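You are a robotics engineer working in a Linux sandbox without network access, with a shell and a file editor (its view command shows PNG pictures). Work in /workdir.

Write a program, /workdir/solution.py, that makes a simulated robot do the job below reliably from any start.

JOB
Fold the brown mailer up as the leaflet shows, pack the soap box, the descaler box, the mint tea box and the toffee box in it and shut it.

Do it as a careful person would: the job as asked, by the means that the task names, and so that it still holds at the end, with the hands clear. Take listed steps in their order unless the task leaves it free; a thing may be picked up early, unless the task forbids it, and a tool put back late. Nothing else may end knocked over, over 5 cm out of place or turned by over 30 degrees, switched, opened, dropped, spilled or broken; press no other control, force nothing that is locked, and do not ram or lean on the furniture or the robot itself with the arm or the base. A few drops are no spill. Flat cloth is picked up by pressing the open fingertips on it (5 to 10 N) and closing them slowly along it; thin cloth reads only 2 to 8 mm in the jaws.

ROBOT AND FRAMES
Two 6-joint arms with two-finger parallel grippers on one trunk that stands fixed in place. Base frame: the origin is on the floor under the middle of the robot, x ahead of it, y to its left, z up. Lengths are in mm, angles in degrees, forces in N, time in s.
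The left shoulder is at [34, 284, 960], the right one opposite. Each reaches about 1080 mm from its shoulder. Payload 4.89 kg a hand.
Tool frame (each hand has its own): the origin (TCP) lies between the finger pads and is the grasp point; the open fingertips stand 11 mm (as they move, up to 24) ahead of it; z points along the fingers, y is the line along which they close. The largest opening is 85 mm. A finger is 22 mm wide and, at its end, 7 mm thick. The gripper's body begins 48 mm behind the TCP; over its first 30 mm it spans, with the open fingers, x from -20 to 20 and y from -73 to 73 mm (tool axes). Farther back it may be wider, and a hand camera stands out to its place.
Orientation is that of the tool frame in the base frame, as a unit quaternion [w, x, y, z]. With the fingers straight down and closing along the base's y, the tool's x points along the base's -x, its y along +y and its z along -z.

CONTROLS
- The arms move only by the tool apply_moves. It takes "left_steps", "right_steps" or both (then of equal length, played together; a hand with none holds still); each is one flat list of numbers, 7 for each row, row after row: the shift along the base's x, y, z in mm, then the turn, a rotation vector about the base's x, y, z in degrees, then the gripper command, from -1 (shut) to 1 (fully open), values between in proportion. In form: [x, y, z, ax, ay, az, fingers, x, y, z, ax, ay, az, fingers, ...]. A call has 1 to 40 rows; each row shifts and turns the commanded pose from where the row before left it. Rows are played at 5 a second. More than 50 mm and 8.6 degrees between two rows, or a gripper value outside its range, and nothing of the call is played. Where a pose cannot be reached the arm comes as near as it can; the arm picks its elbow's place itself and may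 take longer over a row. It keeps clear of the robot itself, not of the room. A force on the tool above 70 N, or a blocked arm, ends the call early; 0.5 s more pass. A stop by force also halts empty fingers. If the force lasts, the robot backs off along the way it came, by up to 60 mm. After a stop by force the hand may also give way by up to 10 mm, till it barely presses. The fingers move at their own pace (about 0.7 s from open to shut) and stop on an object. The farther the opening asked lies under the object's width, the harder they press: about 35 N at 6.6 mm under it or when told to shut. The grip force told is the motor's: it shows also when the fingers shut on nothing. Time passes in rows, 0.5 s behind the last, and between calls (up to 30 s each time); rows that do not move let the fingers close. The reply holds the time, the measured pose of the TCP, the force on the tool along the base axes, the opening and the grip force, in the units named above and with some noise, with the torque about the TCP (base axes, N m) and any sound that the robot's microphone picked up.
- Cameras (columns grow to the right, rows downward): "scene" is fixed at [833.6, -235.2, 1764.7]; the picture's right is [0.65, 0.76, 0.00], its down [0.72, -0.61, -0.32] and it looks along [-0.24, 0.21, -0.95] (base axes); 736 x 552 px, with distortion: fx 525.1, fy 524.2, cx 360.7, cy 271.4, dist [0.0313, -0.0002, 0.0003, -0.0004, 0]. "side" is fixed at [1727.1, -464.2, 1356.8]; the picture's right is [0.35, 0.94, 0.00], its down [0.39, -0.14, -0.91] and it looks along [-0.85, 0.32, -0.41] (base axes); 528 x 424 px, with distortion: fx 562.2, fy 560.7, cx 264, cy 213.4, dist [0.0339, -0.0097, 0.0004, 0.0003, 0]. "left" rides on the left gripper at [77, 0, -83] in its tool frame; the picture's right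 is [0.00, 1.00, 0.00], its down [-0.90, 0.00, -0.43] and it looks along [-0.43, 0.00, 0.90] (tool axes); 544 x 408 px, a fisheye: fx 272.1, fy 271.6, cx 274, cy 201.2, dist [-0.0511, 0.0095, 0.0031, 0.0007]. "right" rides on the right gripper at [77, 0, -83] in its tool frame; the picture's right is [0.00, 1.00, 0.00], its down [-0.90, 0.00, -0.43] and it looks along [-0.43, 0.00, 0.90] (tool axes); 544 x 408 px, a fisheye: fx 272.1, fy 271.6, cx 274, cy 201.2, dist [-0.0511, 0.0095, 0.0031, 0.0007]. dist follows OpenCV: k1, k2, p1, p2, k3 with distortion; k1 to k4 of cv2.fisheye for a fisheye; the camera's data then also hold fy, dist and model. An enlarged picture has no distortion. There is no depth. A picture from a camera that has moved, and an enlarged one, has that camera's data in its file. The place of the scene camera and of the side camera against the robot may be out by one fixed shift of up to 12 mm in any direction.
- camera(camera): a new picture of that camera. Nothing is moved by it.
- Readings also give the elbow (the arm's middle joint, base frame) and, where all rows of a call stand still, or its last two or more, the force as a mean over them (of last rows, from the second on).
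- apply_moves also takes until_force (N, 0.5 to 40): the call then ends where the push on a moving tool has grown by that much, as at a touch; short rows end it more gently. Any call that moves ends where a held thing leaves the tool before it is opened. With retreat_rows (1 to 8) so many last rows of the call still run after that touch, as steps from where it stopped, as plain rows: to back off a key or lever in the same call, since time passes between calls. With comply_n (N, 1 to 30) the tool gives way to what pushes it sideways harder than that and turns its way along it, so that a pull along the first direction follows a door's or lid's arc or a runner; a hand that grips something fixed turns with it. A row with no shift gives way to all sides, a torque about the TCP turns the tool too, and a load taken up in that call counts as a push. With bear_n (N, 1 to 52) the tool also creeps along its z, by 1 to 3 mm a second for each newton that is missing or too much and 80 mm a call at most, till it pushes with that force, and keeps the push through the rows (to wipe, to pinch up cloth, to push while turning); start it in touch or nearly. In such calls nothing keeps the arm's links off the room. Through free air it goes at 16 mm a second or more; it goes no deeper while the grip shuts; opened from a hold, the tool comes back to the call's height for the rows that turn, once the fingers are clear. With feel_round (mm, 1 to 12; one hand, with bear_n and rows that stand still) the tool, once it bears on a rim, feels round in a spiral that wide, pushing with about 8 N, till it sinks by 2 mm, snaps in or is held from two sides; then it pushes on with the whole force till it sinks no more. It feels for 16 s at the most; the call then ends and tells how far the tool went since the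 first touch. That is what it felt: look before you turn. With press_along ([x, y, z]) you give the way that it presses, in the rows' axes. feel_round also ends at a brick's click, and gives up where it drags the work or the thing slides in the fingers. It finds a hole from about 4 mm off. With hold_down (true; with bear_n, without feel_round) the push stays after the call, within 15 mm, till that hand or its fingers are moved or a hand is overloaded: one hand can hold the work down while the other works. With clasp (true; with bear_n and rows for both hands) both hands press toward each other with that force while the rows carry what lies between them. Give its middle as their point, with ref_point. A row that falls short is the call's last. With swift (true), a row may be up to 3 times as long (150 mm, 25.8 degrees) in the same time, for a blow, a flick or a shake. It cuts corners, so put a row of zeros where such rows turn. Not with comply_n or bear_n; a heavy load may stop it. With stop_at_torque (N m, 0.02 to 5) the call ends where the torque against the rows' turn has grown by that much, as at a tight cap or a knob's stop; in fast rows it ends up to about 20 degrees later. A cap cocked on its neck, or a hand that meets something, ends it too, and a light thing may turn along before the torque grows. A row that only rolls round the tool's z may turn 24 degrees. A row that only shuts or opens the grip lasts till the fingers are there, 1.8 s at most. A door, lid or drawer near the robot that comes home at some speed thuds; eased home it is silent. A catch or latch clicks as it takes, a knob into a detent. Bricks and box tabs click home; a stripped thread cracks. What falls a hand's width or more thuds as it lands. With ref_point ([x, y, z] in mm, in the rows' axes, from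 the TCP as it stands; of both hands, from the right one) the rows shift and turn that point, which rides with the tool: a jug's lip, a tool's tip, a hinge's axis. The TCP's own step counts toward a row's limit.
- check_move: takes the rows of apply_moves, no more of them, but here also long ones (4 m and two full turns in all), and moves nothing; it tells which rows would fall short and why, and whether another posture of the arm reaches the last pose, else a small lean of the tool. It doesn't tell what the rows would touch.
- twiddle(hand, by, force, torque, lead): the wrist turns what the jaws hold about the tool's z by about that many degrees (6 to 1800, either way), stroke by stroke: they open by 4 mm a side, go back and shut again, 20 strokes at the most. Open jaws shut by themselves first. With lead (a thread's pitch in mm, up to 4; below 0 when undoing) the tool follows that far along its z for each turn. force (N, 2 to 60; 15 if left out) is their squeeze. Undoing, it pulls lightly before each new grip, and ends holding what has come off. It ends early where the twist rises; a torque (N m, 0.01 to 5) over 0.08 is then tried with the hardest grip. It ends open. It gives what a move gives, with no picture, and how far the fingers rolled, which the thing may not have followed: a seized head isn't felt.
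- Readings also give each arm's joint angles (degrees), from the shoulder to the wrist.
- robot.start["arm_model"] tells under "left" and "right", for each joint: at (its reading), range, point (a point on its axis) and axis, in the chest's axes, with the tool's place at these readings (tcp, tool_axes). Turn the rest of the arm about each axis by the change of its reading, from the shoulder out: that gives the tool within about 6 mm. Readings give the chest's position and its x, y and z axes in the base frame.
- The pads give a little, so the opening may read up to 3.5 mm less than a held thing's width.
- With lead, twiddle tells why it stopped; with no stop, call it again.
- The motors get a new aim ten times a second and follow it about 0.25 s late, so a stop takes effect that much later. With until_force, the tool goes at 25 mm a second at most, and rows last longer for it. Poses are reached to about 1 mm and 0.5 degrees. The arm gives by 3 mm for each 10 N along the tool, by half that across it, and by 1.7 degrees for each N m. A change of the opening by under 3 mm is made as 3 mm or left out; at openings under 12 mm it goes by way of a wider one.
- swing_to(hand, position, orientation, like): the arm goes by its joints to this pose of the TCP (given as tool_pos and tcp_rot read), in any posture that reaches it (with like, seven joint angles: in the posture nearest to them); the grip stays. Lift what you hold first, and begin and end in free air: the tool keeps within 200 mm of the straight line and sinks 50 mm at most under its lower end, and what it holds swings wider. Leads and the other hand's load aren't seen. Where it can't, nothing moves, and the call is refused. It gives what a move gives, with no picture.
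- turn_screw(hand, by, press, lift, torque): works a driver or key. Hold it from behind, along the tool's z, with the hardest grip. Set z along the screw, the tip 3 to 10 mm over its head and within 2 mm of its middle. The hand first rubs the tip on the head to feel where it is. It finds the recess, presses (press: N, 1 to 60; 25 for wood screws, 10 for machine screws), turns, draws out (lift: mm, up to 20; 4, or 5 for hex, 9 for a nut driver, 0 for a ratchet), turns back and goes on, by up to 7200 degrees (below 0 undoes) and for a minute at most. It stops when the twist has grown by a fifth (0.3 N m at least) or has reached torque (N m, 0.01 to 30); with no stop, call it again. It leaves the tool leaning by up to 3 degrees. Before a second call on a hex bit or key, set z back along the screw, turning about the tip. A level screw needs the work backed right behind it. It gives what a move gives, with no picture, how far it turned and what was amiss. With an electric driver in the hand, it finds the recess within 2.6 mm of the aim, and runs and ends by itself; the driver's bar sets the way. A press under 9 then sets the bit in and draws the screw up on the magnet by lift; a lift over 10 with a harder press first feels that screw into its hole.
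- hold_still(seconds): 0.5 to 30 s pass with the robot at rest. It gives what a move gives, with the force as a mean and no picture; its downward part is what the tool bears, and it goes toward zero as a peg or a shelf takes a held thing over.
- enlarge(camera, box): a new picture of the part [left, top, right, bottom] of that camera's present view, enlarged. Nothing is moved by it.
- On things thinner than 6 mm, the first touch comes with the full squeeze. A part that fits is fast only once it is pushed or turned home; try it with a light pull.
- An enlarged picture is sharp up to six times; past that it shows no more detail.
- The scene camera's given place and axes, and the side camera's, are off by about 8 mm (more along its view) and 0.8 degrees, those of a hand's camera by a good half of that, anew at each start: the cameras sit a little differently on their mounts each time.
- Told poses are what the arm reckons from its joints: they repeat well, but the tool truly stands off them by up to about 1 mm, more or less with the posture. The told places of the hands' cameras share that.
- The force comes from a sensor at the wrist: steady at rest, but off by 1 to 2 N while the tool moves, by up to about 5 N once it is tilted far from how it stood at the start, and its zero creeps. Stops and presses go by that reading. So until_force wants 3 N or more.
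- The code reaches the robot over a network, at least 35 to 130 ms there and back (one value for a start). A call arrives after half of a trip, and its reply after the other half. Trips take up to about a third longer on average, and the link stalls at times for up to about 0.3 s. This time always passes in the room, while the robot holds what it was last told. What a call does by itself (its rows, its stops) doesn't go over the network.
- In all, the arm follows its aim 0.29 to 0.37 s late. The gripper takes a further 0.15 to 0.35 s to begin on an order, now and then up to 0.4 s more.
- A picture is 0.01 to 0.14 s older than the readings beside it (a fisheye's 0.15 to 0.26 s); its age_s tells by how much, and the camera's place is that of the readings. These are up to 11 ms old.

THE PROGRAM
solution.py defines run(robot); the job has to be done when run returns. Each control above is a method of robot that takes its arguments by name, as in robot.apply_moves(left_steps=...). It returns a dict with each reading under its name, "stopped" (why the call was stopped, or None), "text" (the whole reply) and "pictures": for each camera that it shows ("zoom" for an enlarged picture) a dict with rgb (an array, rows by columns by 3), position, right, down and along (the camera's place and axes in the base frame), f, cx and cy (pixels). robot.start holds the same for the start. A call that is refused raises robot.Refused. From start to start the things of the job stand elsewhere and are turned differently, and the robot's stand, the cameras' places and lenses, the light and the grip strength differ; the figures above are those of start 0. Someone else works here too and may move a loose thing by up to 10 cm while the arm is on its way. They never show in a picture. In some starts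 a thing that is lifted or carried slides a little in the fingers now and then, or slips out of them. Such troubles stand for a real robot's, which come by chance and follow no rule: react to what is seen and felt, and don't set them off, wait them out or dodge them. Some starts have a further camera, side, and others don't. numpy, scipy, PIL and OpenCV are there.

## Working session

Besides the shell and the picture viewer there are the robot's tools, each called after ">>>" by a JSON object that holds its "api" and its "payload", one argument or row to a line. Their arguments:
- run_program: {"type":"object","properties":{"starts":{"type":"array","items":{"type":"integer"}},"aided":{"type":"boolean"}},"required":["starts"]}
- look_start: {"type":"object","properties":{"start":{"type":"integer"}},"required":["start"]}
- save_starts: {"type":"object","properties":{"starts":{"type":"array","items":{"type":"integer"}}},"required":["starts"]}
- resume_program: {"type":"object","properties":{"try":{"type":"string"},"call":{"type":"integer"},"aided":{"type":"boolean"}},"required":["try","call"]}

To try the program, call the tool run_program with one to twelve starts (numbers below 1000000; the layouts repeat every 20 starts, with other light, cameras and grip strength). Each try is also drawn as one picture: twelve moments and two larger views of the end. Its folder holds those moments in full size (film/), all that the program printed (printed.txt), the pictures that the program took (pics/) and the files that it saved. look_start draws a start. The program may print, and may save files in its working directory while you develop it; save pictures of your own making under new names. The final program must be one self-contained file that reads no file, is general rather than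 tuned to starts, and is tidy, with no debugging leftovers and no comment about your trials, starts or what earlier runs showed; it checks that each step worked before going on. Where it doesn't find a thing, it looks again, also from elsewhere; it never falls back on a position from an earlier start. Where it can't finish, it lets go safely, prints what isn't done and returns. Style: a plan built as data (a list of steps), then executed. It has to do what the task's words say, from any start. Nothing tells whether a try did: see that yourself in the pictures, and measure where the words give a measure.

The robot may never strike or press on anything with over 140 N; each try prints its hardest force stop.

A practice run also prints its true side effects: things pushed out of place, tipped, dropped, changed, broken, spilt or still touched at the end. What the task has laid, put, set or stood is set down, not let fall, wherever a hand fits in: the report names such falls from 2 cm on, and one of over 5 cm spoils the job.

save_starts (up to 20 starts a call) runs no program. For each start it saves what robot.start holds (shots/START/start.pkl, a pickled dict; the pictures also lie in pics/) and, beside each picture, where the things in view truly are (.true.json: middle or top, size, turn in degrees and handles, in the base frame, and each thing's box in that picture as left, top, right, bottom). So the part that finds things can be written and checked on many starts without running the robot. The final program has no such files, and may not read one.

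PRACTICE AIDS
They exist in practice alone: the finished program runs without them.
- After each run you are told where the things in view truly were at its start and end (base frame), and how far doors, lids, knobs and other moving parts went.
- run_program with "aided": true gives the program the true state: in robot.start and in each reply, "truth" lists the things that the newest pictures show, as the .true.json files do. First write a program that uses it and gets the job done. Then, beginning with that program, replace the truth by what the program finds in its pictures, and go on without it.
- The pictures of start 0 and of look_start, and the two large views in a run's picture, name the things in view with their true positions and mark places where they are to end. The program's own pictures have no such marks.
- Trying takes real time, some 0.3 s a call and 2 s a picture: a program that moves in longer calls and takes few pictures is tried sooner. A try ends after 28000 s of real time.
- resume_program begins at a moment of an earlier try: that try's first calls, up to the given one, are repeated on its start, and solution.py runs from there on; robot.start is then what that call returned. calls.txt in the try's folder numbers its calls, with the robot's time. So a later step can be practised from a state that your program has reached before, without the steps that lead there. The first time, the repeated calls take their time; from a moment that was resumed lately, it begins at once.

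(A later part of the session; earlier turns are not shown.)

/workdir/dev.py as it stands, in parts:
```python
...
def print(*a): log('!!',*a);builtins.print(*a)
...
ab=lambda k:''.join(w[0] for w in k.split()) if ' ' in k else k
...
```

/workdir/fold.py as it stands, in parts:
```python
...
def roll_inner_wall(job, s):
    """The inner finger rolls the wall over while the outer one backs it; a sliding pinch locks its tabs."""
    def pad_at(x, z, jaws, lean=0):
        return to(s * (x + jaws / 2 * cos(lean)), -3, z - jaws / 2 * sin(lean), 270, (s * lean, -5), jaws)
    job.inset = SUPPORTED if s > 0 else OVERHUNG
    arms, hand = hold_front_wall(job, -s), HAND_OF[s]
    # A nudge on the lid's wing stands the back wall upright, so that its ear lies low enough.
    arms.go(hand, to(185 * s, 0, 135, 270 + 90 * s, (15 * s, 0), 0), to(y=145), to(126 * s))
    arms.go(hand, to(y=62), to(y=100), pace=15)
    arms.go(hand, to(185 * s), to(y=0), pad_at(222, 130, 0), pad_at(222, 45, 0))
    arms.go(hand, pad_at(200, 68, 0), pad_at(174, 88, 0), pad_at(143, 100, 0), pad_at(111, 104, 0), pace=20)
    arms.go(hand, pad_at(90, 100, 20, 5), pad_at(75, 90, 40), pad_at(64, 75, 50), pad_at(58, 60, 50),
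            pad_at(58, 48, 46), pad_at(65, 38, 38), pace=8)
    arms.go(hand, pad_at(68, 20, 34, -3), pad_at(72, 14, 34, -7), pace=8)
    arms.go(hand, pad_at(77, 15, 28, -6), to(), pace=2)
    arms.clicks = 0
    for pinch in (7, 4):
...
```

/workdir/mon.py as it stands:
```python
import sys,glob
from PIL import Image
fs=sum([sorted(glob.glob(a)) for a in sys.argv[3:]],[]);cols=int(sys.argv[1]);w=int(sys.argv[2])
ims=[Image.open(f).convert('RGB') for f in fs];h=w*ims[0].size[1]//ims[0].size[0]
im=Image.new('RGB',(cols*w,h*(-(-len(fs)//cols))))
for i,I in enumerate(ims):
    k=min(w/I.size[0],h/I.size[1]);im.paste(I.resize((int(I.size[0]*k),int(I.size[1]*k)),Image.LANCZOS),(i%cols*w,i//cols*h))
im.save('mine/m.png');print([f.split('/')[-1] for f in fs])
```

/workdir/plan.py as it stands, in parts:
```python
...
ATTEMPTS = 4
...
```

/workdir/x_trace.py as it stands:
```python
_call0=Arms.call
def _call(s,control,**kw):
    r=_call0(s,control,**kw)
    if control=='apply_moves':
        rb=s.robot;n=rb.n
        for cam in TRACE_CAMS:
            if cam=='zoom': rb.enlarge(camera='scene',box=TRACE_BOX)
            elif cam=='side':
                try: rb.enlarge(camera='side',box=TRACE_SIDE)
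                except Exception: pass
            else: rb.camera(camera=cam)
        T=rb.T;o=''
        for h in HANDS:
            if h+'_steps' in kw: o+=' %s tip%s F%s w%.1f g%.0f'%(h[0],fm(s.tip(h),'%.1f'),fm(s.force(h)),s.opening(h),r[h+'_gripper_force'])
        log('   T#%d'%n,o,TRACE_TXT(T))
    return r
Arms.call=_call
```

View /workdir/mine/m.png

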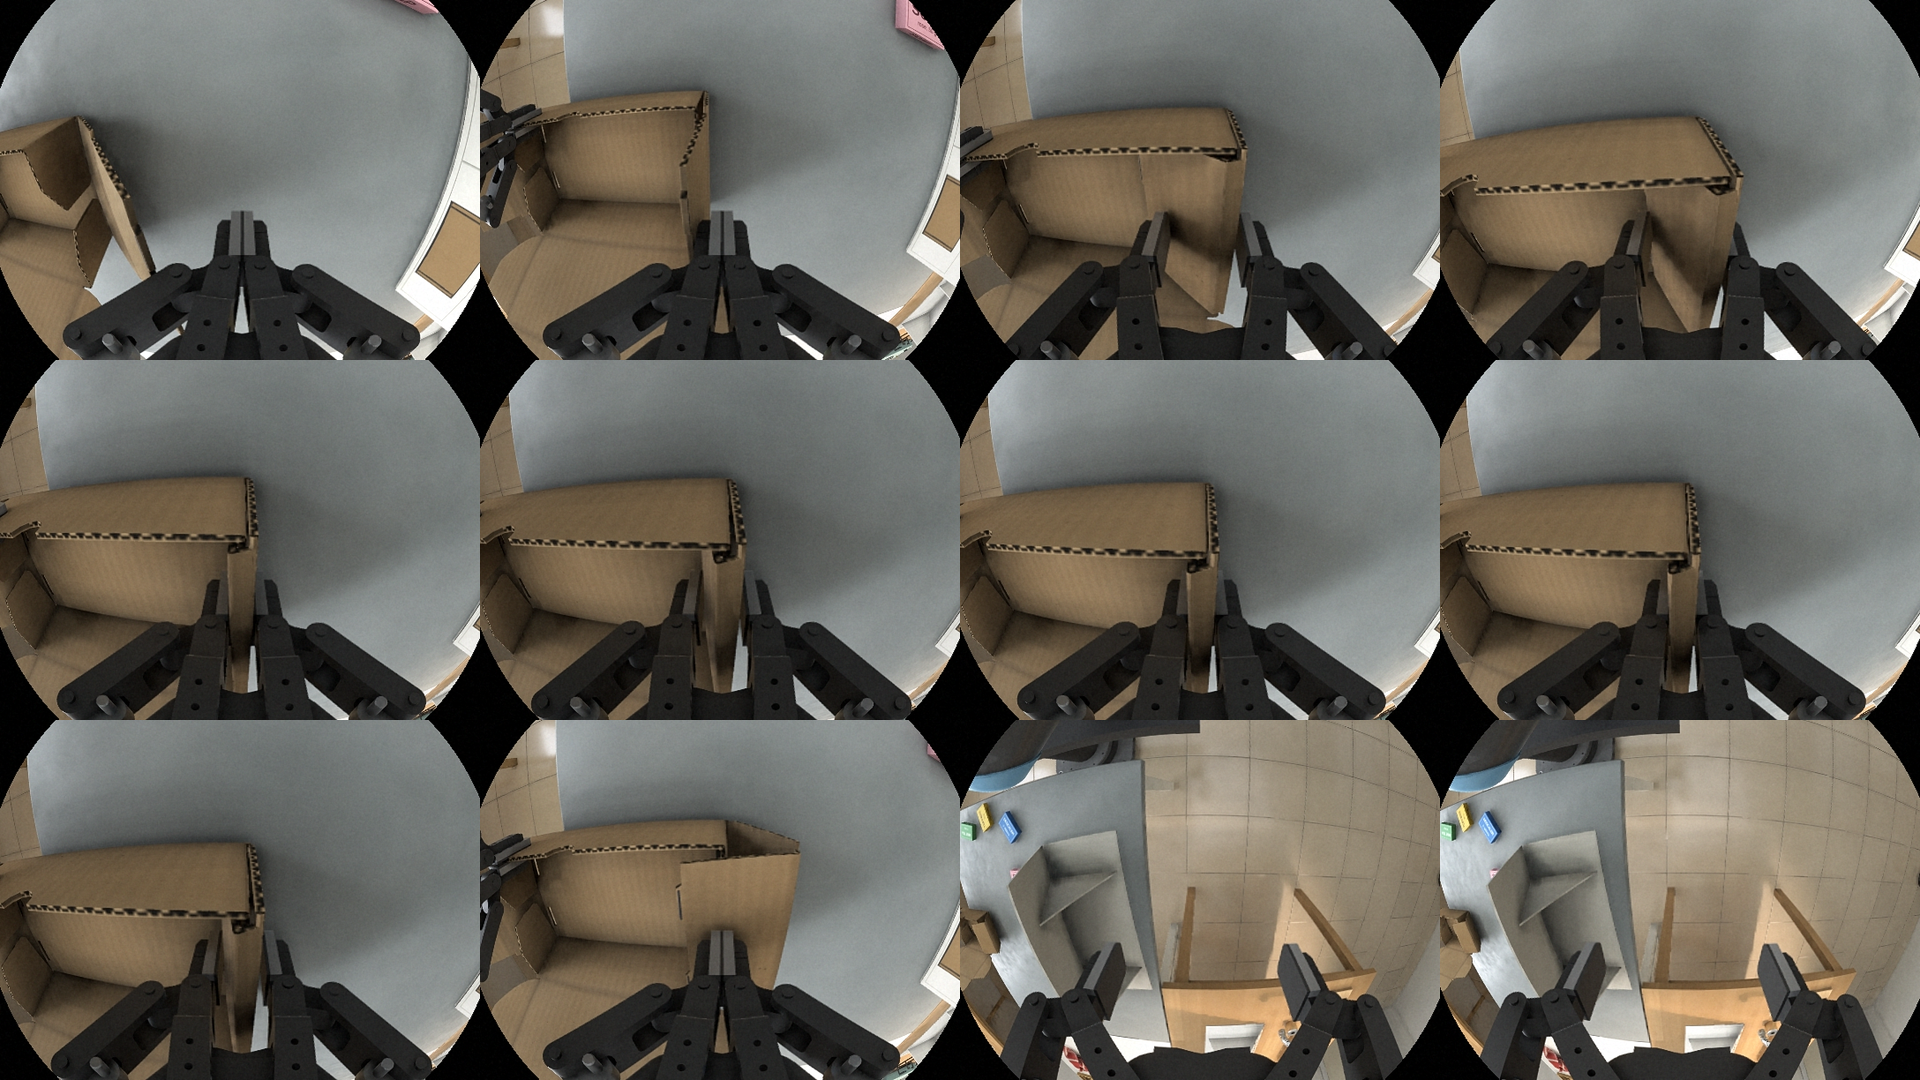

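```bash
cd /workdir && cat dev.py mk.sh; grep -h "" runs/042_start60/log.txt | sed -n 1,200p | grep -n "^1[0-5]\|^[89]\|truth\|bw\|back wall" | cut -c1-260 | head -40
```

```text
import builtins, traceback, json
STOP=99;STATE=None;BEGIN=0;EXTRA=None
def log(*a):
    with open('log.txt','a') as f: builtins.print(*a,file=f)
def print(*a): log('!!',*a);builtins.print(*a)
class Count:
    def __init__(s,r):
        s._r=r;s.n=0;s.T={};s.start=dict(r.start);s.Refused=r.Refused;s.see(r.start)
        s.start.setdefault('arm_model',{'left':{'point':[[60,420,0]]},'right':{'point':[[60,-420,0]]}});s.start.setdefault('chest position',[0,0,960])
    def see(s,r):
        for t in r.get('truth') or []: s.T[t['name'].replace('brown mailer ','').replace('brown ','')]={**t,'n':s.n}
        for l in r['text'].split('\n'):
            if re.search('sound|heard|click|thud|microph',l): log('   #%d <%s>'%(s.n,l[:100]))
        if r.get('stopped') and not re.search('grown|grew|touch|changed by as much',r['stopped']): log('   #%d STOP'%s.n,r['stopped'][:110])
    def __getattr__(s,k):
        def f(**kw):
            s.n+=1;r=getattr(s._r,k)(**kw);s.see(r)
            if 'short' in r['text'] and k!='check_move': log('  SHORT',s.n,[l for l in r['text'].split('\n') if 'short' in l][0][:200])
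            return r
        return f
fm=lambda v,p='%.0f':'('+' '.join(p%x for x in v)+')'
ab=lambda k:''.join(w[0] for w in k.split()) if ' ' in k else k
def overlay(name,thing,state,views,table):
    ims=[]
    for v in views:
        I=np.ascontiguousarray(v.picture['rgb'][...,::-1]).copy();I[v.clear==0]=I[v.clear==0]//2+20;so=thing.solids(state,table);b,n=v.rim(so)
        if len(b):
            p=v.pixels(b@np.vstack(so),state);o=edge_offsets(v.likeness(thing.colour),p,n,5)
            for q,e in zip(p,o): cv2.circle(I,tuple(np.int32(q*8).tolist()),8,(0,255,0) if abs(e)<1.5 else (0,255,255) if abs(e)<3 else (0,0,255),-1,shift=3)
        k=min(544/I.shape[1],408/I.shape[0]);I=cv2.resize(I,None,fx=k,fy=k,interpolation=cv2.INTER_AREA)[:408,:544];J=np.zeros((408,544,3),np.uint8);J[:I.shape[0],:I.shape[1]]=I;ims.append(J)
    cv2.imwrite(name,np.hstack(ims))
def run(robot,run0=run):
    global fit,attempt,check_folds,PLAN,plainness
    r=Count(robot);fit0,attempt0,feel0,init0,es0,cf0=fit,attempt,Arms.feel,Job.__init__,plainness,check_folds;J=[];ES={}
    def fit(thing,guess,views,table,spreads,*a):
        val,m,t=fit0(thing,guess,views,table,spreads,*a);q=r.T.get(thing.name);p=np.array([{**guess,**val}[k] for k in LOOSE]);o=''
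        if q: e=p-np.r_[q['centre'][:2],q['yaw']];e[2]=wrap(e[2],180);o='err'+fm(e,'%.1f')+('?' if r.n-q['n']>4 else '')+(' tilt%d'%q['tilt'] if q['tilt']>1 else '')
        if 'z' in val: o+=' z=%.1f'%val['z']+('/%.1f'%(q['centre'][2]-748.75) if q else '')
        for k in val:
            if k in PANELS and k not in J[0].locked:
                tr=r.T.get(k,{}).get('now')
                if tr is None or abs(tr-val[k])>5 or k=='lid' and val[k]>40: o+=' %s=%.0f'%(ab(k),val[k])+('' if tr is None else '/%.0f'%tr)
        log('   #%d'%r.n,thing.name[:6],''.join(v.camera[0] for v in views),'%d/%d'%(m,t),fm(p),o);overlay('o%03d_%s.jpg'%(r.n,thing.name[:4]),thing,{**guess,**val},views,table)
        return val,m,t
    def plainness(v,f,panel,folds): x=es0(v,f,panel,folds);ES.setdefault(panel,[]).append(x);return x
    def check_folds(*a):
        try: cf0(*a)
        finally:
            for k,c in ES.items(): log('   es',ab(k),'%.2f/%.2f'%(np.max(c[:9]),np.max(c[9:])),'true',*[r.T.get(q,{}).get('now') for q in a[1]])
            ES.clear()
    def feel(s,hand,*a,**k): z=feel0(s,hand,*a,**k);log('   #%d feel %s %.1f open %.1f'%(r.n,hand[0],z,s.opening(hand)));return z
    def init(j,rb):
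        init0(j,rb);J.append(j)
        if STATE:
            S=STATE;r.n=S['n'];vars(j.table).update(S['table']);j.eyes.mounts.update(zip(j.eyes.mounts,S['mounts']));j.holder,j.inset,j.locked=S['holder'],S['inset'],set(S['locked']);j.folds=S.get('folds') or {k:(90 if k in j.locked else 0 if k in('lid','tuck flap') and abs(v)<9 else v) for k,v in S['things']['mailer'].items() if k in PANELS}
            for th in(j.mailer,j.leaflet,*j.boxes.values()): th.state.update(S['things'][th.name])
            for h in HANDS: j.arms.aim[h]=np.array(S['aim'][h])
            c=j.table.frame(j.leaflet.place).out(LEAFLET);j.arms.obstacles=np.vstack([balls(*e,3,22) for e in np.linspace(c[:2],c[2:],17)]);j.eyes.look(['scene'])
    def attempt(j,title,*a):
        i=[p[0] for p in FULL].index(title) if title!='extra' else 99;log('%d %s  #%d t%.0f'%(i,title,r.n,j.arms.reading['clock']));ok=attempt0(j,title,*a)
        if ok: json.dump({'n':r.n,'table':vars(j.table),'mounts':list(j.eyes.mounts.values()),'holder':j.holder,'folds':j.folds,'inset':j.inset,'locked':list(j.locked),'aim':{h:list(j.arms.aim[h]) for h in HANDS},'things':{t.name:t.state for t in(j.mailer,j.leaflet,*j.boxes.values())}},open('state%d.json'%(i+1),'w'),default=float)
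        return ok
    Arms.feel,Job.__init__=feel,init;FULL=PLAN;PLAN=PLAN[BEGIN:STOP]+([('extra',EXTRA)] if EXTRA else [])
    try: run0(r)
    except Exception: log(traceback.format_exc());raise
    log('END #%d t%.0f'%(r.n,J[0].arms.reading['clock']))
#!/bin/sh
# mk.sh [STOP [RUN BEGIN]] ; mk.sh final
cd /workdir && cat core.py body.py arms.py things.py see.py job.py push.py boxes.py fold.py shut.py plan.py > solution.py
if [ "$1" != final ]; then cat dev.py >> solution.py; echo "STOP=${1:-99}" >> solution.py
if [ -n "$2" ]; then echo "BEGIN=$3;STATE=json.loads('''$(cat runs/$2/state$3.json)''')" >> solution.py; python -c "import json;print('call',json.load(open('runs/$2/state$3.json'))['n'])"; fi
[ -n "$4" ] && cat $4 >> solution.py; fi
python -m py_compile solution.py
26:8 fold the front wall up  #59 t111
37:9 fold the back wall up  #102 t191
51:10 fold the left ears in  #162 t279
58:11 fold the right ears in  #191 t326
63:12 fold the right outer wall up  #213 t372
66:13 fold the left outer wall up  #224 t395
70:14 roll the left inner wall over and lock it  #244 t428
73:14 roll the left inner wall over and lock it  #267 t487
90:14 roll the left inner wall over and lock it  #297 t561
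107:14 roll the left inner wall over and lock it  #327 t628
```

```bash
cd /workdir && cat > x_c.py <<'E'
TRACE_CAMS=['left'];ATTEMPTS=1
TRACE_TXT=lambda T:' '.join('%s=%.0f'%(ab(k)[1:],T[k]['now']) for k in T if k.startswith('left') and 'now' in T[k] and 'wing' not in k)+' bw=%.1f fw=%.1f'%(T['back wall']['now'],T.get('front wall',{}).get('now',0))
E
cat x_trace.py >> x_c.py; sed -i 's/arms.go(hand, to(y=62), to(y=100), pace=15)/arms.go(hand, to(y=45), to(), to(), to(y=100), pace=15)/' fold.py; ./mk.sh 15 042_start60 14 x_c.py; sed -n 26,72p runs/042_start60/log.txt | grep "es "; grep -h "es bw\|es tf\|es fw" runs/042_start*/log.txt runs/036_start*/log.txt | awk '{printf "%s:%s ", $2,$NF}'
```

```text
call 244
   es fw 0.63/0.08 true 85.0
   es tf 0.99/0.00 true 84.2
   es lbe 0.97/0.97 true 82.1 87.1
   es lfe 0.99/0.14 true 82.1 87.1
   es rbe 0.93/0.97 true 83.7 87.0
   es rfe 1.00/0.11 true 83.7 87.0
   es riw 0.98/0.02 true 46.6
   es liw 0.95/0.01 true 46.3
fw:85.0 tf:84.2 fw:84.7 tf:83.4 fw:84.5 tf:84.4 fw:85.1 tf:84.2 tf:66.4 fw:84.9 tf:84.0 fw:84.7 tf:84.7 tf:64.4 fw:85.1 tf:84.5 tf:64.9 fw:84.8 tf:83.8 fw:85.2 tf:84.3 fw:84.4 tf:85.0 tf:65.2 fw:84.8 tf:84.7 tf:66.6 fw:85.0 tf:84.7 fw:84.5 tf:84.1 tf:66.9 fw:84.7 tf:84.8 tf:64.8 fw:84.5 fw:85.4 tf:84.2 fw:84.7 fw:84.8 tf:85.0 fw:85.3 tf:84.8 tf:66.9 fw:84.8 tf:85.0 tf:66.0 fw:84.8 tf:85.2 tf:65.2 fw:85.1 tf:84.8 tf:64.3 fw:85.3 tf:85.0 tf:65.4 fw:85.0 
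```

>>> {"api": "resume_program", "payload": {
  "try": "042_start60",
  "call": 244,
  "aided": true
}}

```text
start 60: the program ran to its end; ended at 491 s after 48 calls; force stops 0; side effects: none; picture: runs/044_start60/film.png
truly, at the start (base frame, mm): brown mailer middle [632.0, -95.0, 741.0], turned -5.0 degrees; soap box middle [433.0, 116.0, 749.0], turned 87.0 degrees; brown mailer inside top [632.0, -91.0, 743.0], turned -5.0 degrees; descaler box middle [303.0, 104.0, 748.0], turned 34.0 degrees; mint tea box middle [987.0, -96.0, 749.0], turned 14.0 degrees; toffee box middle [829.0, 18.0, 748.0], turned -130.0 degrees; leaflet middle [562.0, 314.0, 873.0], turned 5.0 degrees; brown mailer left lid wing middle [540.0, 93.0, 741.0], turned to 0.0 degrees (shut 90.0, open 0.0); brown mailer front wall middle [623.0, -184.0, 741.0], turned to 0.0 degrees (shut 90.0, open 0.0); brown mailer tuck flap middle [657.0, 166.0, 741.0], turned to -0.0 degrees (shut 90.0, open 0.0); brown mailer right front ear middle [744.0, -194.0, 741.0], turned to -0.0 degrees (shut 90.0, open 0.0); brown mailer lid middle [649.0, 82.0, 741.0], turned to -0.0 degrees (shut 90.0, open 0.0); brown mailer left back ear middle [519.0, 4.0, 741.0], turned to 0.0 degrees (shut 90.0, open 0.0); brown mailer left front ear middle [503.0, -171.0, 741.0], turned to -0.0 degrees (shut 90.0, open 0.0); brown mailer right outer wall middle [760.0, -107.0, 741.0], turned to -0.0 degrees (shut 90.0, open 0.0); brown mailer back wall middle [640.0, -6.0, 741.0], turned to -0.0 degrees (shut 90.0, open 0.0)
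truly, at the end (base frame, mm): brown mailer middle [597.0, -206.0, 741.0], turned -91.0 degrees; soap box middle [433.0, 116.0, 749.0], turned 87.0 degrees; brown mailer inside top [601.0, -206.0, 743.0], turned -91.0 degrees; descaler box middle [303.0, 104.0, 748.0], turned 34.0 degrees; mint tea box middle [281.0, -102.0, 749.0], turned -107.0 degrees; toffee box middle [260.0, 0.0, 748.0], turned -160.0 degrees; brown mailer right inner wall middle [594.0, -372.0, 812.0], turned to 1.3 degrees (shut 90.0, open 0.0); leaflet middle [562.0, 314.0, 873.0], turned 5.0 degrees; brown mailer right wall top middle [595.0, -350.0, 787.0], turned to 1.2 degrees (shut 90.0, open 0.0); brown mailer right front ear middle [560.0, -302.0, 773.0], turned to 86.9 degrees (shut 90.0, open 0.0); brown mailer right lid wing middle [669.0, -317.0, 860.0], turned to 0.3 degrees (shut 90.0, open 0.0)
truly, parts that move: brown mailer left lid wing turns from 90 (shut) to 0 (open) degrees: 0 at the start, 0 to 1.5 on the way, 1.4 at the end; brown mailer front wall turns from 90 (shut) to 0 (open) degrees: 0 at the start, 0 to 90.9 on the way, 85.5 at the end; brown mailer tuck flap turns from 90 (shut) to 0 (open) degrees: -0 at the start, -0 to -0 on the way, -0 at the end; brown mailer right front ear turns from 90 (shut) to 0 (open) degrees: -0 at the start, -0 to 87.2 on the way, 86.9 at the end; brown mailer lid turns from 90 (shut) to 0 (open) degrees: -0 at the start, -0 to 1.4 on the way, 0.6 at the end; brown mailer left back ear turns from 90 (shut) to 0 (open) degrees: 0 at the start, 0 to 89.8 on the way, 88.6 at the end; brown mailer left front ear turns from 90 (shut) to 0 (open) degrees: -0 at the start, -0 to 89.8 on the way, 87.1 at the end; brown mailer right outer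 wall turns from 90 (shut) to 0 (open) degrees: -0 at the start, -0 to 45.6 on the way, 45.1 at the end
Trying to roll the left inner wall over and lock it: the tabs have not clicked home
Not done: roll the left inner wall over and lock it
```

```bash
cd /workdir && cat runs/044_start60/log.txt
```

```text
14 roll the left inner wall over and lock it  #246 t429
   T#247  l tip(-126.4 144.6 135.0) F(0 0 0) w0.0 g24 iw=1 wt=1 bw=77.0 fw=89.7
   T#249  l tip(-126.6 99.7 135.1) F(-0 0 1) w0.0 g24 iw=1 wt=1 bw=84.8 fw=89.8
   T#251  l tip(-222.2 -2.1 44.6) F(-0 0 0) w0.0 g24 iw=1 wt=1 ow=45 fe=87 bw=84.8 fw=89.7
   T#253  l tip(-110.7 -3.3 104.0) F(-1 0 -0) w0.0 g24 iw=3 wt=4 ow=88 fe=89 be=89 bw=84.8 fw=89.7
   T#255  l tip(-83.1 -2.1 38.2) F(0 -0 3) w38.0 g0 iw=63 wt=71 ow=90 fe=90 be=90 bw=84.8 fw=89.8
   T#257  l tip(-88.7 -2.0 17.0) F(1 -0 1) w34.0 g0 iw=82 wt=77 ow=90 fe=90 be=90 bw=84.8 fw=89.8
   T#259  l tip(-90.9 -2.9 16.8) F(0 1 0) w28.3 g1 iw=87 wt=77 ow=89 fe=90 be=89 bw=84.8 fw=89.8
   T#261  l tip(-95.1 -3.6 20.5) F(-2 1 -3) w9.2 g6 iw=111 wt=69 ow=90 fe=90 be=90 bw=84.8 fw=90.9
   T#263  l tip(-94.9 -3.2 12.0) F(-3 1 9) w9.2 g6 iw=109 wt=71 ow=90 fe=90 be=90 bw=84.8 fw=89.9
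   T#265  l tip(-95.0 -3.2 11.8) F(-0 0 0) w20.0 g0 iw=108 wt=71 ow=90 fe=90 be=90 bw=84.8 fw=89.9
   T#267  l tip(-94.8 -3.4 14.8) F(-1 -0 -1) w9.2 g18 iw=114 wt=66 ow=90 fe=90 be=90 bw=84.8 fw=89.7
   T#269  l tip(-94.8 -3.5 13.7) F(-5 -6 23) w9.2 g18 iw=113 wt=67 ow=90 fe=90 be=90 bw=84.8 fw=89.6
   T#271  l tip(-94.6 -3.6 13.8) F(1 -0 0) w20.5 g1 iw=106 wt=66 ow=90 fe=90 be=90 bw=84.8 fw=89.7
   T#273  l tip(-94.8 -3.3 73.1) F(0 -0 -0) w0.0 g24 iw=68 wt=42 ow=60 fe=87 be=83 bw=84.8 fw=89.3
   T#275  l tip(-94.8 -3.7 68.1) F(-0 -0 1) w0.0 g24 iw=71 wt=44 ow=60 fe=87 be=83 bw=84.8 fw=89.6
   #276 feel l 68.1 open 0.0
   T#277  l tip(-94.7 -3.3 65.9) F(-0 -1 8) w0.0 g20 iw=71 wt=44 ow=60 fe=87 be=84 bw=84.8 fw=89.5
   T#279  l tip(-92.1 -3.4 65.3) F(0 -4 24) w0.0 g20 iw=73 wt=43 ow=62 fe=87 be=89 bw=84.8 fw=89.4
   T#281  l tip(-211.9 -29.9 117.8) F(0 0 1) w0.0 g25 iw=67 wt=42 ow=62 fe=87 be=89 bw=82.8 fw=89.9
!! Trying to roll the left inner wall over and lock it: the tabs have not clicked home
   T#283  l tip(569.4 14.1 166.8) F(0 -0 -0) w0.0 g24 iw=67 wt=42 ow=62 fe=87 be=89 bw=82.8 fw=90.0
   T#285  l tip(359.4 560.1 327.3) F(-0 -0 -0) w85.1 g0 iw=67 wt=42 ow=62 fe=87 be=89 bw=82.6 fw=89.9
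   T#287  r tip(536.7 -267.2 34.0) F(1 -1 0) w18.9 g0 iw=67 wt=42 ow=62 fe=87 be=89 bw=82.6 fw=85.5
   T#289  r tip(536.3 -277.0 83.0) F(1 -0 0) w18.9 g0 iw=67 wt=42 ow=62 fe=87 be=89 bw=82.6 fw=85.5
   T#291  r tip(350.2 -519.8 327.0) F(1 0 0) w85.1 g0 iw=67 wt=42 ow=62 fe=87 be=89 bw=82.6 fw=85.5
!! Not done: roll the left inner wall over and lock it
END #292 t491
```

```bash
cd /workdir && ls -d runs/03[7-9]* runs/04[01]*; grep -l "iw=" runs/*/log.txt | xargs grep -l "T#" ; for r in $(grep -l "T#.*iw=" runs/03[7-9]*/log.txt runs/04[01]*/log.txt); do echo $r; cat $r | cut -c1-150 | head -24; done
```

```text
runs/037_start49
runs/038_start49
runs/039_start58
runs/040_start58
runs/041_start41
runs/037_start49/log.txt
runs/038_start49/log.txt
runs/043_start60/log.txt
runs/044_start60/log.txt
runs/037_start49/log.txt
14 roll the left inner wall over and lock it  #252 t442
   T#253  l tip(-126.7 144.9 135.5) F(0 -0 -0) w0.0 g31 iw=1 wt=1 bw=78
   T#255  l tip(-126.3 100.2 135.1) F(1 -0 -0) w0.0 g31 iw=1 wt=1 bw=86
   T#257  l tip(-221.7 -2.7 45.1) F(-0 0 -0) w0.0 g31 iw=1 wt=1 ow=45 fe=87 bw=86
   T#259  l tip(-111.3 -2.5 103.3) F(-0 -0 -0) w0.0 g32 iw=3 wt=4 ow=88 fe=89 be=89 bw=86
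   T#261  l tip(-83.3 -2.9 38.7) F(1 0 3) w38.0 g0 iw=38 wt=92 ow=90 fe=90 be=90 bw=86
   #263 STOP stopped in row 4 (left hand): the held thing left the tool; the commanded pose is now the measured one
   T#263  l tip(-88.7 -2.6 18.8) F(-1 0 1) w33.2 g2 iw=61 wt=95 ow=90 fe=90 be=90 bw=86
   T#265  l tip(-88.6 -2.4 17.8) F(-0 -0 3) w33.2 g2 iw=61 wt=96 ow=90 fe=90 be=90 bw=86
   #267 STOP stopped in row 12 (left hand): the held thing left the tool; the commanded pose is now the measured one
   T#267  l tip(-94.8 -2.5 21.3) F(-0 -0 -0) w14.8 g0 iw=102 wt=72 ow=89 fe=90 be=90 bw=86
   T#269  l tip(-95.1 -3.0 19.9) F(-2 1 0) w13.2 g13 iw=105 wt=70 ow=90 fe=90 be=90 bw=86
   T#271  l tip(-95.7 -2.8 19.8) F(-4 2 0) w9.2 g32 iw=110 wt=70 ow=90 fe=90 be=90 bw=86
   T#273  l tip(-95.7 -2.9 20.1) F(-5 1 6) w9.2 g32 iw=110 wt=70 ow=90 fe=90 be=90 bw=86
   T#275  l tip(-94.6 -3.2 17.0) F(0 0 0) w20.0 g0 iw=104 wt=75 ow=90 fe=90 be=90 bw=86
   T#277  l tip(-94.7 -3.4 85.1) F(0 0 -0) w0.0 g30 iw=104 wt=75 ow=90 fe=90 be=90 bw=86
   #279 <heard: click, click>
   T#279  l tip(-94.6 -3.2 65.8) F(-0 0 0) w0.0 g30 iw=99 wt=80 ow=90 fe=90 be=90 bw=86
   #280 feel l 65.8 open 0.0
   T#281  l tip(-93.7 -3.2 65.5) F(-1 -2 8) w0.0 g30 iw=99 wt=80 ow=90 fe=90 be=90 bw=86
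   T#283  l tip(-93.1 -3.3 63.9) F(-1 -4 25) w0.0 g30 iw=86 wt=94 ow=90 fe=90 be=90 bw=86
   T#285  l tip(-210.8 -30.0 117.5) F(1 0 0) w0.0 g30 iw=86 wt=93 ow=90 fe=90 be=90 bw=88
Traceback (most recent call last):
  File "solution.py", line 1562, in run
runs/038_start49/log.txt
14 roll the left inner wall over and lock it  #252 t442
   T#253  l tip(-126.4 145.6 134.9) F(0 0 -0) w0.0 g32 iw=1 wt=1 bw=78
   T#254  l tip(-126.0 99.5 135.4) F(0 0 -0) w0.0 g31 iw=1 wt=1 bw=86
   T#255  l tip(-222.5 -2.2 44.8) F(-2 -1 1) w0.0 g32 iw=1 wt=1 ow=45 fe=87 bw=86
   T#256  l tip(-111.5 -2.6 103.2) F(-1 0 -0) w0.0 g31 iw=3 wt=4 ow=88 fe=89 be=89 bw=86
   T#257  l tip(-83.0 -2.6 38.0) F(0 1 3) w38.0 g1 iw=38 wt=92 ow=90 fe=90 be=90 bw=86
   T#258  l tip(-88.4 -2.2 17.9) F(-1 -0 4) w34.4 g2 iw=60 wt=96 ow=90 fe=90 be=90 bw=86
   T#259  l tip(-96.1 -2.7 19.8) F(-6 1 -1) w9.6 g9 iw=110 wt=70 ow=90 fe=90 be=90 bw=86
   T#260  l tip(-96.0 -2.3 18.7) F(-7 -2 6) w9.6 g9 iw=110 wt=70 ow=90 fe=90 be=90 bw=86
   T#261  l tip(-96.1 -2.3 18.3) F(-5 -1 10) w9.6 g9 iw=107 wt=73 ow=90 fe=90 be=90 bw=86
   #262 <heard: click, click>
   T#262  l tip(-95.8 -2.2 16.3) F(-9 -2 14) w9.6 g10 iw=100 wt=80 ow=90 fe=90 be=90 bw=86
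   T#263  l tip(-96.0 -2.0 13.1) F(-7 -1 15) w9.6 g10 iw=100 wt=80 ow=90 fe=90 be=90 bw=86
   T#264  l tip(-94.4 -2.5 5.7) F(-0 0 0) w20.0 g0 iw=100 wt=80 ow=90 fe=90 be=90 bw=86
   T#265  l tip(-94.5 -2.8 85.0) F(0 0 0) w0.0 g32 iw=100 wt=80 ow=90 fe=90 be=90 bw=86
   T#266  l tip(-94.7 -2.8 66.1) F(0 0 1) w0.0 g31 iw=100 wt=80 ow=90 fe=90 be=90 bw=86
   #266 feel l 66.1 open 0.0
   T#267  l tip(-94.0 -2.9 65.5) F(-0 -1 8) w0.0 g31 iw=100 wt=80 ow=90 fe=90 be=90 bw=86
   T#268  l tip(-93.2 -2.7 64.0) F(-2 -4 26) w0.0 g30 iw=86 wt=94 ow=90 fe=90 be=90 bw=86
   T#269  l tip(-210.8 -30.3 116.9) F(1 0 0) w0.0 g31 iw=86 wt=93 ow=90 fe=90 be=90 bw=88
   #273 mailer slr 155/161 (598 -205 -91) err(1.1 0.4 0.2)
!! The mailer is folded, packed and shut.
END #273 t484
```

```bash
cd /workdir && sed -i 's/arms.go(hand, to(y=45), to(), to(), to(y=100), pace=15)/arms.go(hand, to(y=62), to(y=100), pace=15)/' fold.py; sed -i "s/^TRACE_CAMS=\['left'\]/TRACE_CAMS=['right','left']/; s/T\['back wall'\]\['now'\],T.get/T['back wall']['now']+1000*T['back wall']['n'],T.get/" x_c.py; ./mk.sh 15 042_start60 14 x_c.py
```

```text
call 244
```

>>> {"api": "resume_program", "payload": {
  "try": "042_start60",
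  "call": 244,
  "aided": true
}}

```text
start 60: the program ran to its end; ended at 478 s after 56 calls; force stops 0; side effects: welcome front is still touched; picture: runs/045_start60/film.png
truly, at the start (base frame, mm): brown mailer middle [632.0, -95.0, 741.0], turned -5.0 degrees; soap box middle [433.0, 116.0, 749.0], turned 87.0 degrees; brown mailer inside top [632.0, -91.0, 743.0], turned -5.0 degrees; descaler box middle [303.0, 104.0, 748.0], turned 34.0 degrees; mint tea box middle [987.0, -96.0, 749.0], turned 14.0 degrees; toffee box middle [829.0, 18.0, 748.0], turned -130.0 degrees; leaflet middle [562.0, 314.0, 873.0], turned 5.0 degrees; brown mailer left lid wing middle [540.0, 93.0, 741.0], turned to 0.0 degrees (shut 90.0, open 0.0); brown mailer front wall middle [623.0, -184.0, 741.0], turned to 0.0 degrees (shut 90.0, open 0.0); brown mailer tuck flap middle [657.0, 166.0, 741.0], turned to -0.0 degrees (shut 90.0, open 0.0); brown mailer right front ear middle [744.0, -194.0, 741.0], turned to -0.0 degrees (shut 90.0, open 0.0); brown mailer lid middle [649.0, 82.0, 741.0], turned to -0.0 degrees (shut 90.0, open 0.0); brown mailer left back ear middle [519.0, 4.0, 741.0], turned to 0.0 degrees (shut 90.0, open 0.0); brown mailer left front ear middle [503.0, -171.0, 741.0], turned to -0.0 degrees (shut 90.0, open 0.0); brown mailer right outer wall middle [760.0, -107.0, 741.0], turned to -0.0 degrees (shut 90.0, open 0.0); brown mailer back wall middle [640.0, -6.0, 741.0], turned to -0.0 degrees (shut 90.0, open 0.0)
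truly, at the end (base frame, mm): brown mailer middle [597.0, -206.0, 742.0], turned -91.0 degrees; soap box middle [433.0, 116.0, 749.0], turned 87.0 degrees; brown mailer inside top [601.0, -206.0, 743.0], turned -91.0 degrees; descaler box middle [303.0, 104.0, 748.0], turned 34.0 degrees; mint tea box middle [281.0, -102.0, 749.0], turned -107.0 degrees; toffee box middle [260.0, 0.0, 748.0], turned -160.0 degrees; brown mailer right front ear middle [562.0, -302.0, 771.0], turned to 86.5 degrees (shut 90.0, open 0.0); brown mailer front wall middle [538.0, -205.0, 772.0], turned to 89.9 degrees (shut 90.0, open 0.0); brown mailer right outer wall middle [595.0, -326.0, 763.0], turned to 45.1 degrees (shut 90.0, open 0.0); brown mailer right wall top middle [595.0, -350.0, 787.0], turned to 1.2 degrees (shut 90.0, open 0.0); brown mailer right back ear middle [630.0, -304.0, 772.0], turned to 83.8 degrees (shut 90.0, open 0.0); brown mailer right inner wall middle [594.0, -372.0, 812.0], turned to 1.3 degrees (shut 90.0, open 0.0); brown mailer back wall middle [657.0, -207.0, 772.0], turned to 87.5 degrees (shut 90.0, open 0.0); brown mailer left lid wing middle [662.0, -98.0, 861.0], turned to 1.4 degrees (shut 90.0, open 0.0); brown mailer right lid wing middle [658.0, -317.0, 861.0], turned to 0.3 degrees (shut 90.0, open 0.0); brown mailer left wall top middle [599.0, -111.0, 803.0], turned to 90.5 degrees (shut 90.0, open 0.0)
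truly, parts that move: brown mailer left lid wing turns from 90 (shut) to 0 (open) degrees: 0 at the start, 0 to 1.5 on the way, 1.4 at the end; brown mailer front wall turns from 90 (shut) to 0 (open) degrees: 0 at the start, 0 to 90.2 on the way, 89.9 at the end; brown mailer tuck flap turns from 90 (shut) to 0 (open) degrees: -0 at the start, -0 to -0 on the way, -0 at the end; brown mailer right front ear turns from 90 (shut) to 0 (open) degrees: -0 at the start, -0 to 86.5 on the way, 86.5 at the end; brown mailer lid turns from 90 (shut) to 0 (open) degrees: -0 at the start, -0 to 1.4 on the way, 1.4 at the end; brown mailer left back ear turns from 90 (shut) to 0 (open) degrees: 0 at the start, 0 to 90 on the way, 90 at the end; brown mailer left front ear turns from 90 (shut) to 0 (open) degrees: -0 at the start, -0 to 90 on the way, 90 at the end; brown mailer right outer wall turns from 90 (shut) to 0 (open) degrees: -0 at the start, -0 to 45.6 on the way, 45.1 at the end
The mailer is folded, packed and shut.
```

```bash
cd /workdir && head -20 runs/045_start60/log.txt; ls runs/045_start60/pics | grep png | tr '\n' ' '
```

```text
14 roll the left inner wall over and lock it  #246 t429
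   T#247  l tip(-126.4 144.6 135.0) F(0 0 0) w0.0 g24 iw=1 wt=1 bw=249077.0 fw=89.7
   T#250  l tip(-126.4 99.6 135.2) F(-0 0 0) w0.0 g24 iw=1 wt=1 bw=252084.8 fw=89.7
   T#253  l tip(-222.4 -2.3 44.7) F(-0 -0 0) w0.0 g24 iw=1 wt=1 ow=45 fe=87 bw=252084.8 fw=89.7
   T#256  l tip(-110.6 -3.1 103.6) F(-1 -0 0) w0.0 g24 iw=3 wt=4 ow=88 fe=89 be=89 bw=252084.8 fw=89.7
   T#259  l tip(-83.0 -2.6 38.0) F(1 0 3) w38.9 g0 iw=60 wt=73 ow=90 fe=90 be=90 bw=252084.8 fw=89.8
   T#262  l tip(-88.7 -2.8 16.8) F(1 -0 1) w33.1 g1 iw=78 wt=81 ow=90 fe=90 be=90 bw=252084.8 fw=89.8
   T#265  l tip(-91.1 -2.8 17.0) F(0 0 0) w28.1 g1 iw=81 wt=83 ow=89 fe=90 be=89 bw=252084.8 fw=89.8
   T#268  l tip(-94.9 -3.4 20.8) F(-2 1 -0) w9.2 g8 iw=110 wt=70 ow=90 fe=90 be=90 bw=252084.8 fw=90.2
   T#271  l tip(-94.6 -2.1 13.5) F(-3 0 12) w9.2 g8 iw=105 wt=76 ow=90 fe=90 be=90 bw=252084.8 fw=89.9
   T#274  l tip(-94.7 -2.2 13.2) F(0 0 0) w20.0 g0 iw=103 wt=76 ow=90 fe=90 be=90 bw=252084.8 fw=89.9
   T#277  l tip(-95.3 -3.5 14.4) F(-2 1 -0) w9.2 g15 iw=107 wt=73 ow=90 fe=90 be=90 bw=252084.8 fw=89.8
   T#280  l tip(-94.5 -3.6 12.1) F(-6 -5 22) w9.7 g16 iw=104 wt=77 ow=90 fe=90 be=90 bw=252084.8 fw=89.9
   T#283  l tip(-94.8 -3.5 12.0) F(-0 0 0) w19.6 g0 iw=103 wt=76 ow=90 fe=90 be=90 bw=252084.8 fw=89.8
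   T#286  l tip(-94.2 -4.2 74.1) F(0 -0 -0) w0.0 g24 iw=103 wt=76 ow=90 fe=90 be=90 bw=252084.8 fw=89.8
   T#289  l tip(-94.2 -4.1 66.1) F(0 0 0) w0.0 g24 iw=100 wt=79 ow=90 fe=90 be=90 bw=252084.8 fw=89.8
   #291 feel l 66.1 open 0.0
   #292 <heard: click, click>
   T#292  l tip(-93.3 -4.0 65.6) F(-0 -2 9) w0.0 g20 iw=99 wt=80 ow=90 fe=90 be=90 bw=252084.8 fw=89.8
   T#295  l tip(-92.7 -4.1 63.9) F(-1 -4 24) w0.0 g20 iw=89 wt=92 ow=90 fe=90 be=90 bw=252084.8 fw=89.8
283_right.png 285_scene.png 287_right.png 288_left.png 290_right.png 291_left.png 293_right.png 294_left.png 296_right.png 297_left.png 299_right.png 300_left.png 302_right.png 303_left.png 305_right.png 306_left.png 309_right.png 310_left.png 312_right.png 313_left.png 315_right.png 316_left.png 318_right.png 319_left.png 321_right.png 322_left.png 324_right.png 325_left.png 327_right.png 328_left.png 330_right.png 331_left.png 333_right.png 334_left.png 336_right.png 337_left.png 340_right.png 341_left.png 
```

```bash
cd /workdir && python3 mon.py 3 640 'runs/045_start60/pics/29[369]_right.png' 'runs/045_start60/pics/30[259]_right.png'; python3 - <<'E'
import re
print(open('/workdir/sim.py').read()[:200])
E
```

```text
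['293_right.png', '296_right.png', '299_right.png', '302_right.png', '305_right.png', '309_right.png']
"""My own rough model of the mailer and two floating hands, with a robot-like API."""
import numpy as np, mujoco, pickle, cv2, copy
from scipy.spatial.transform import Rotation as Rot
from PIL import 
```

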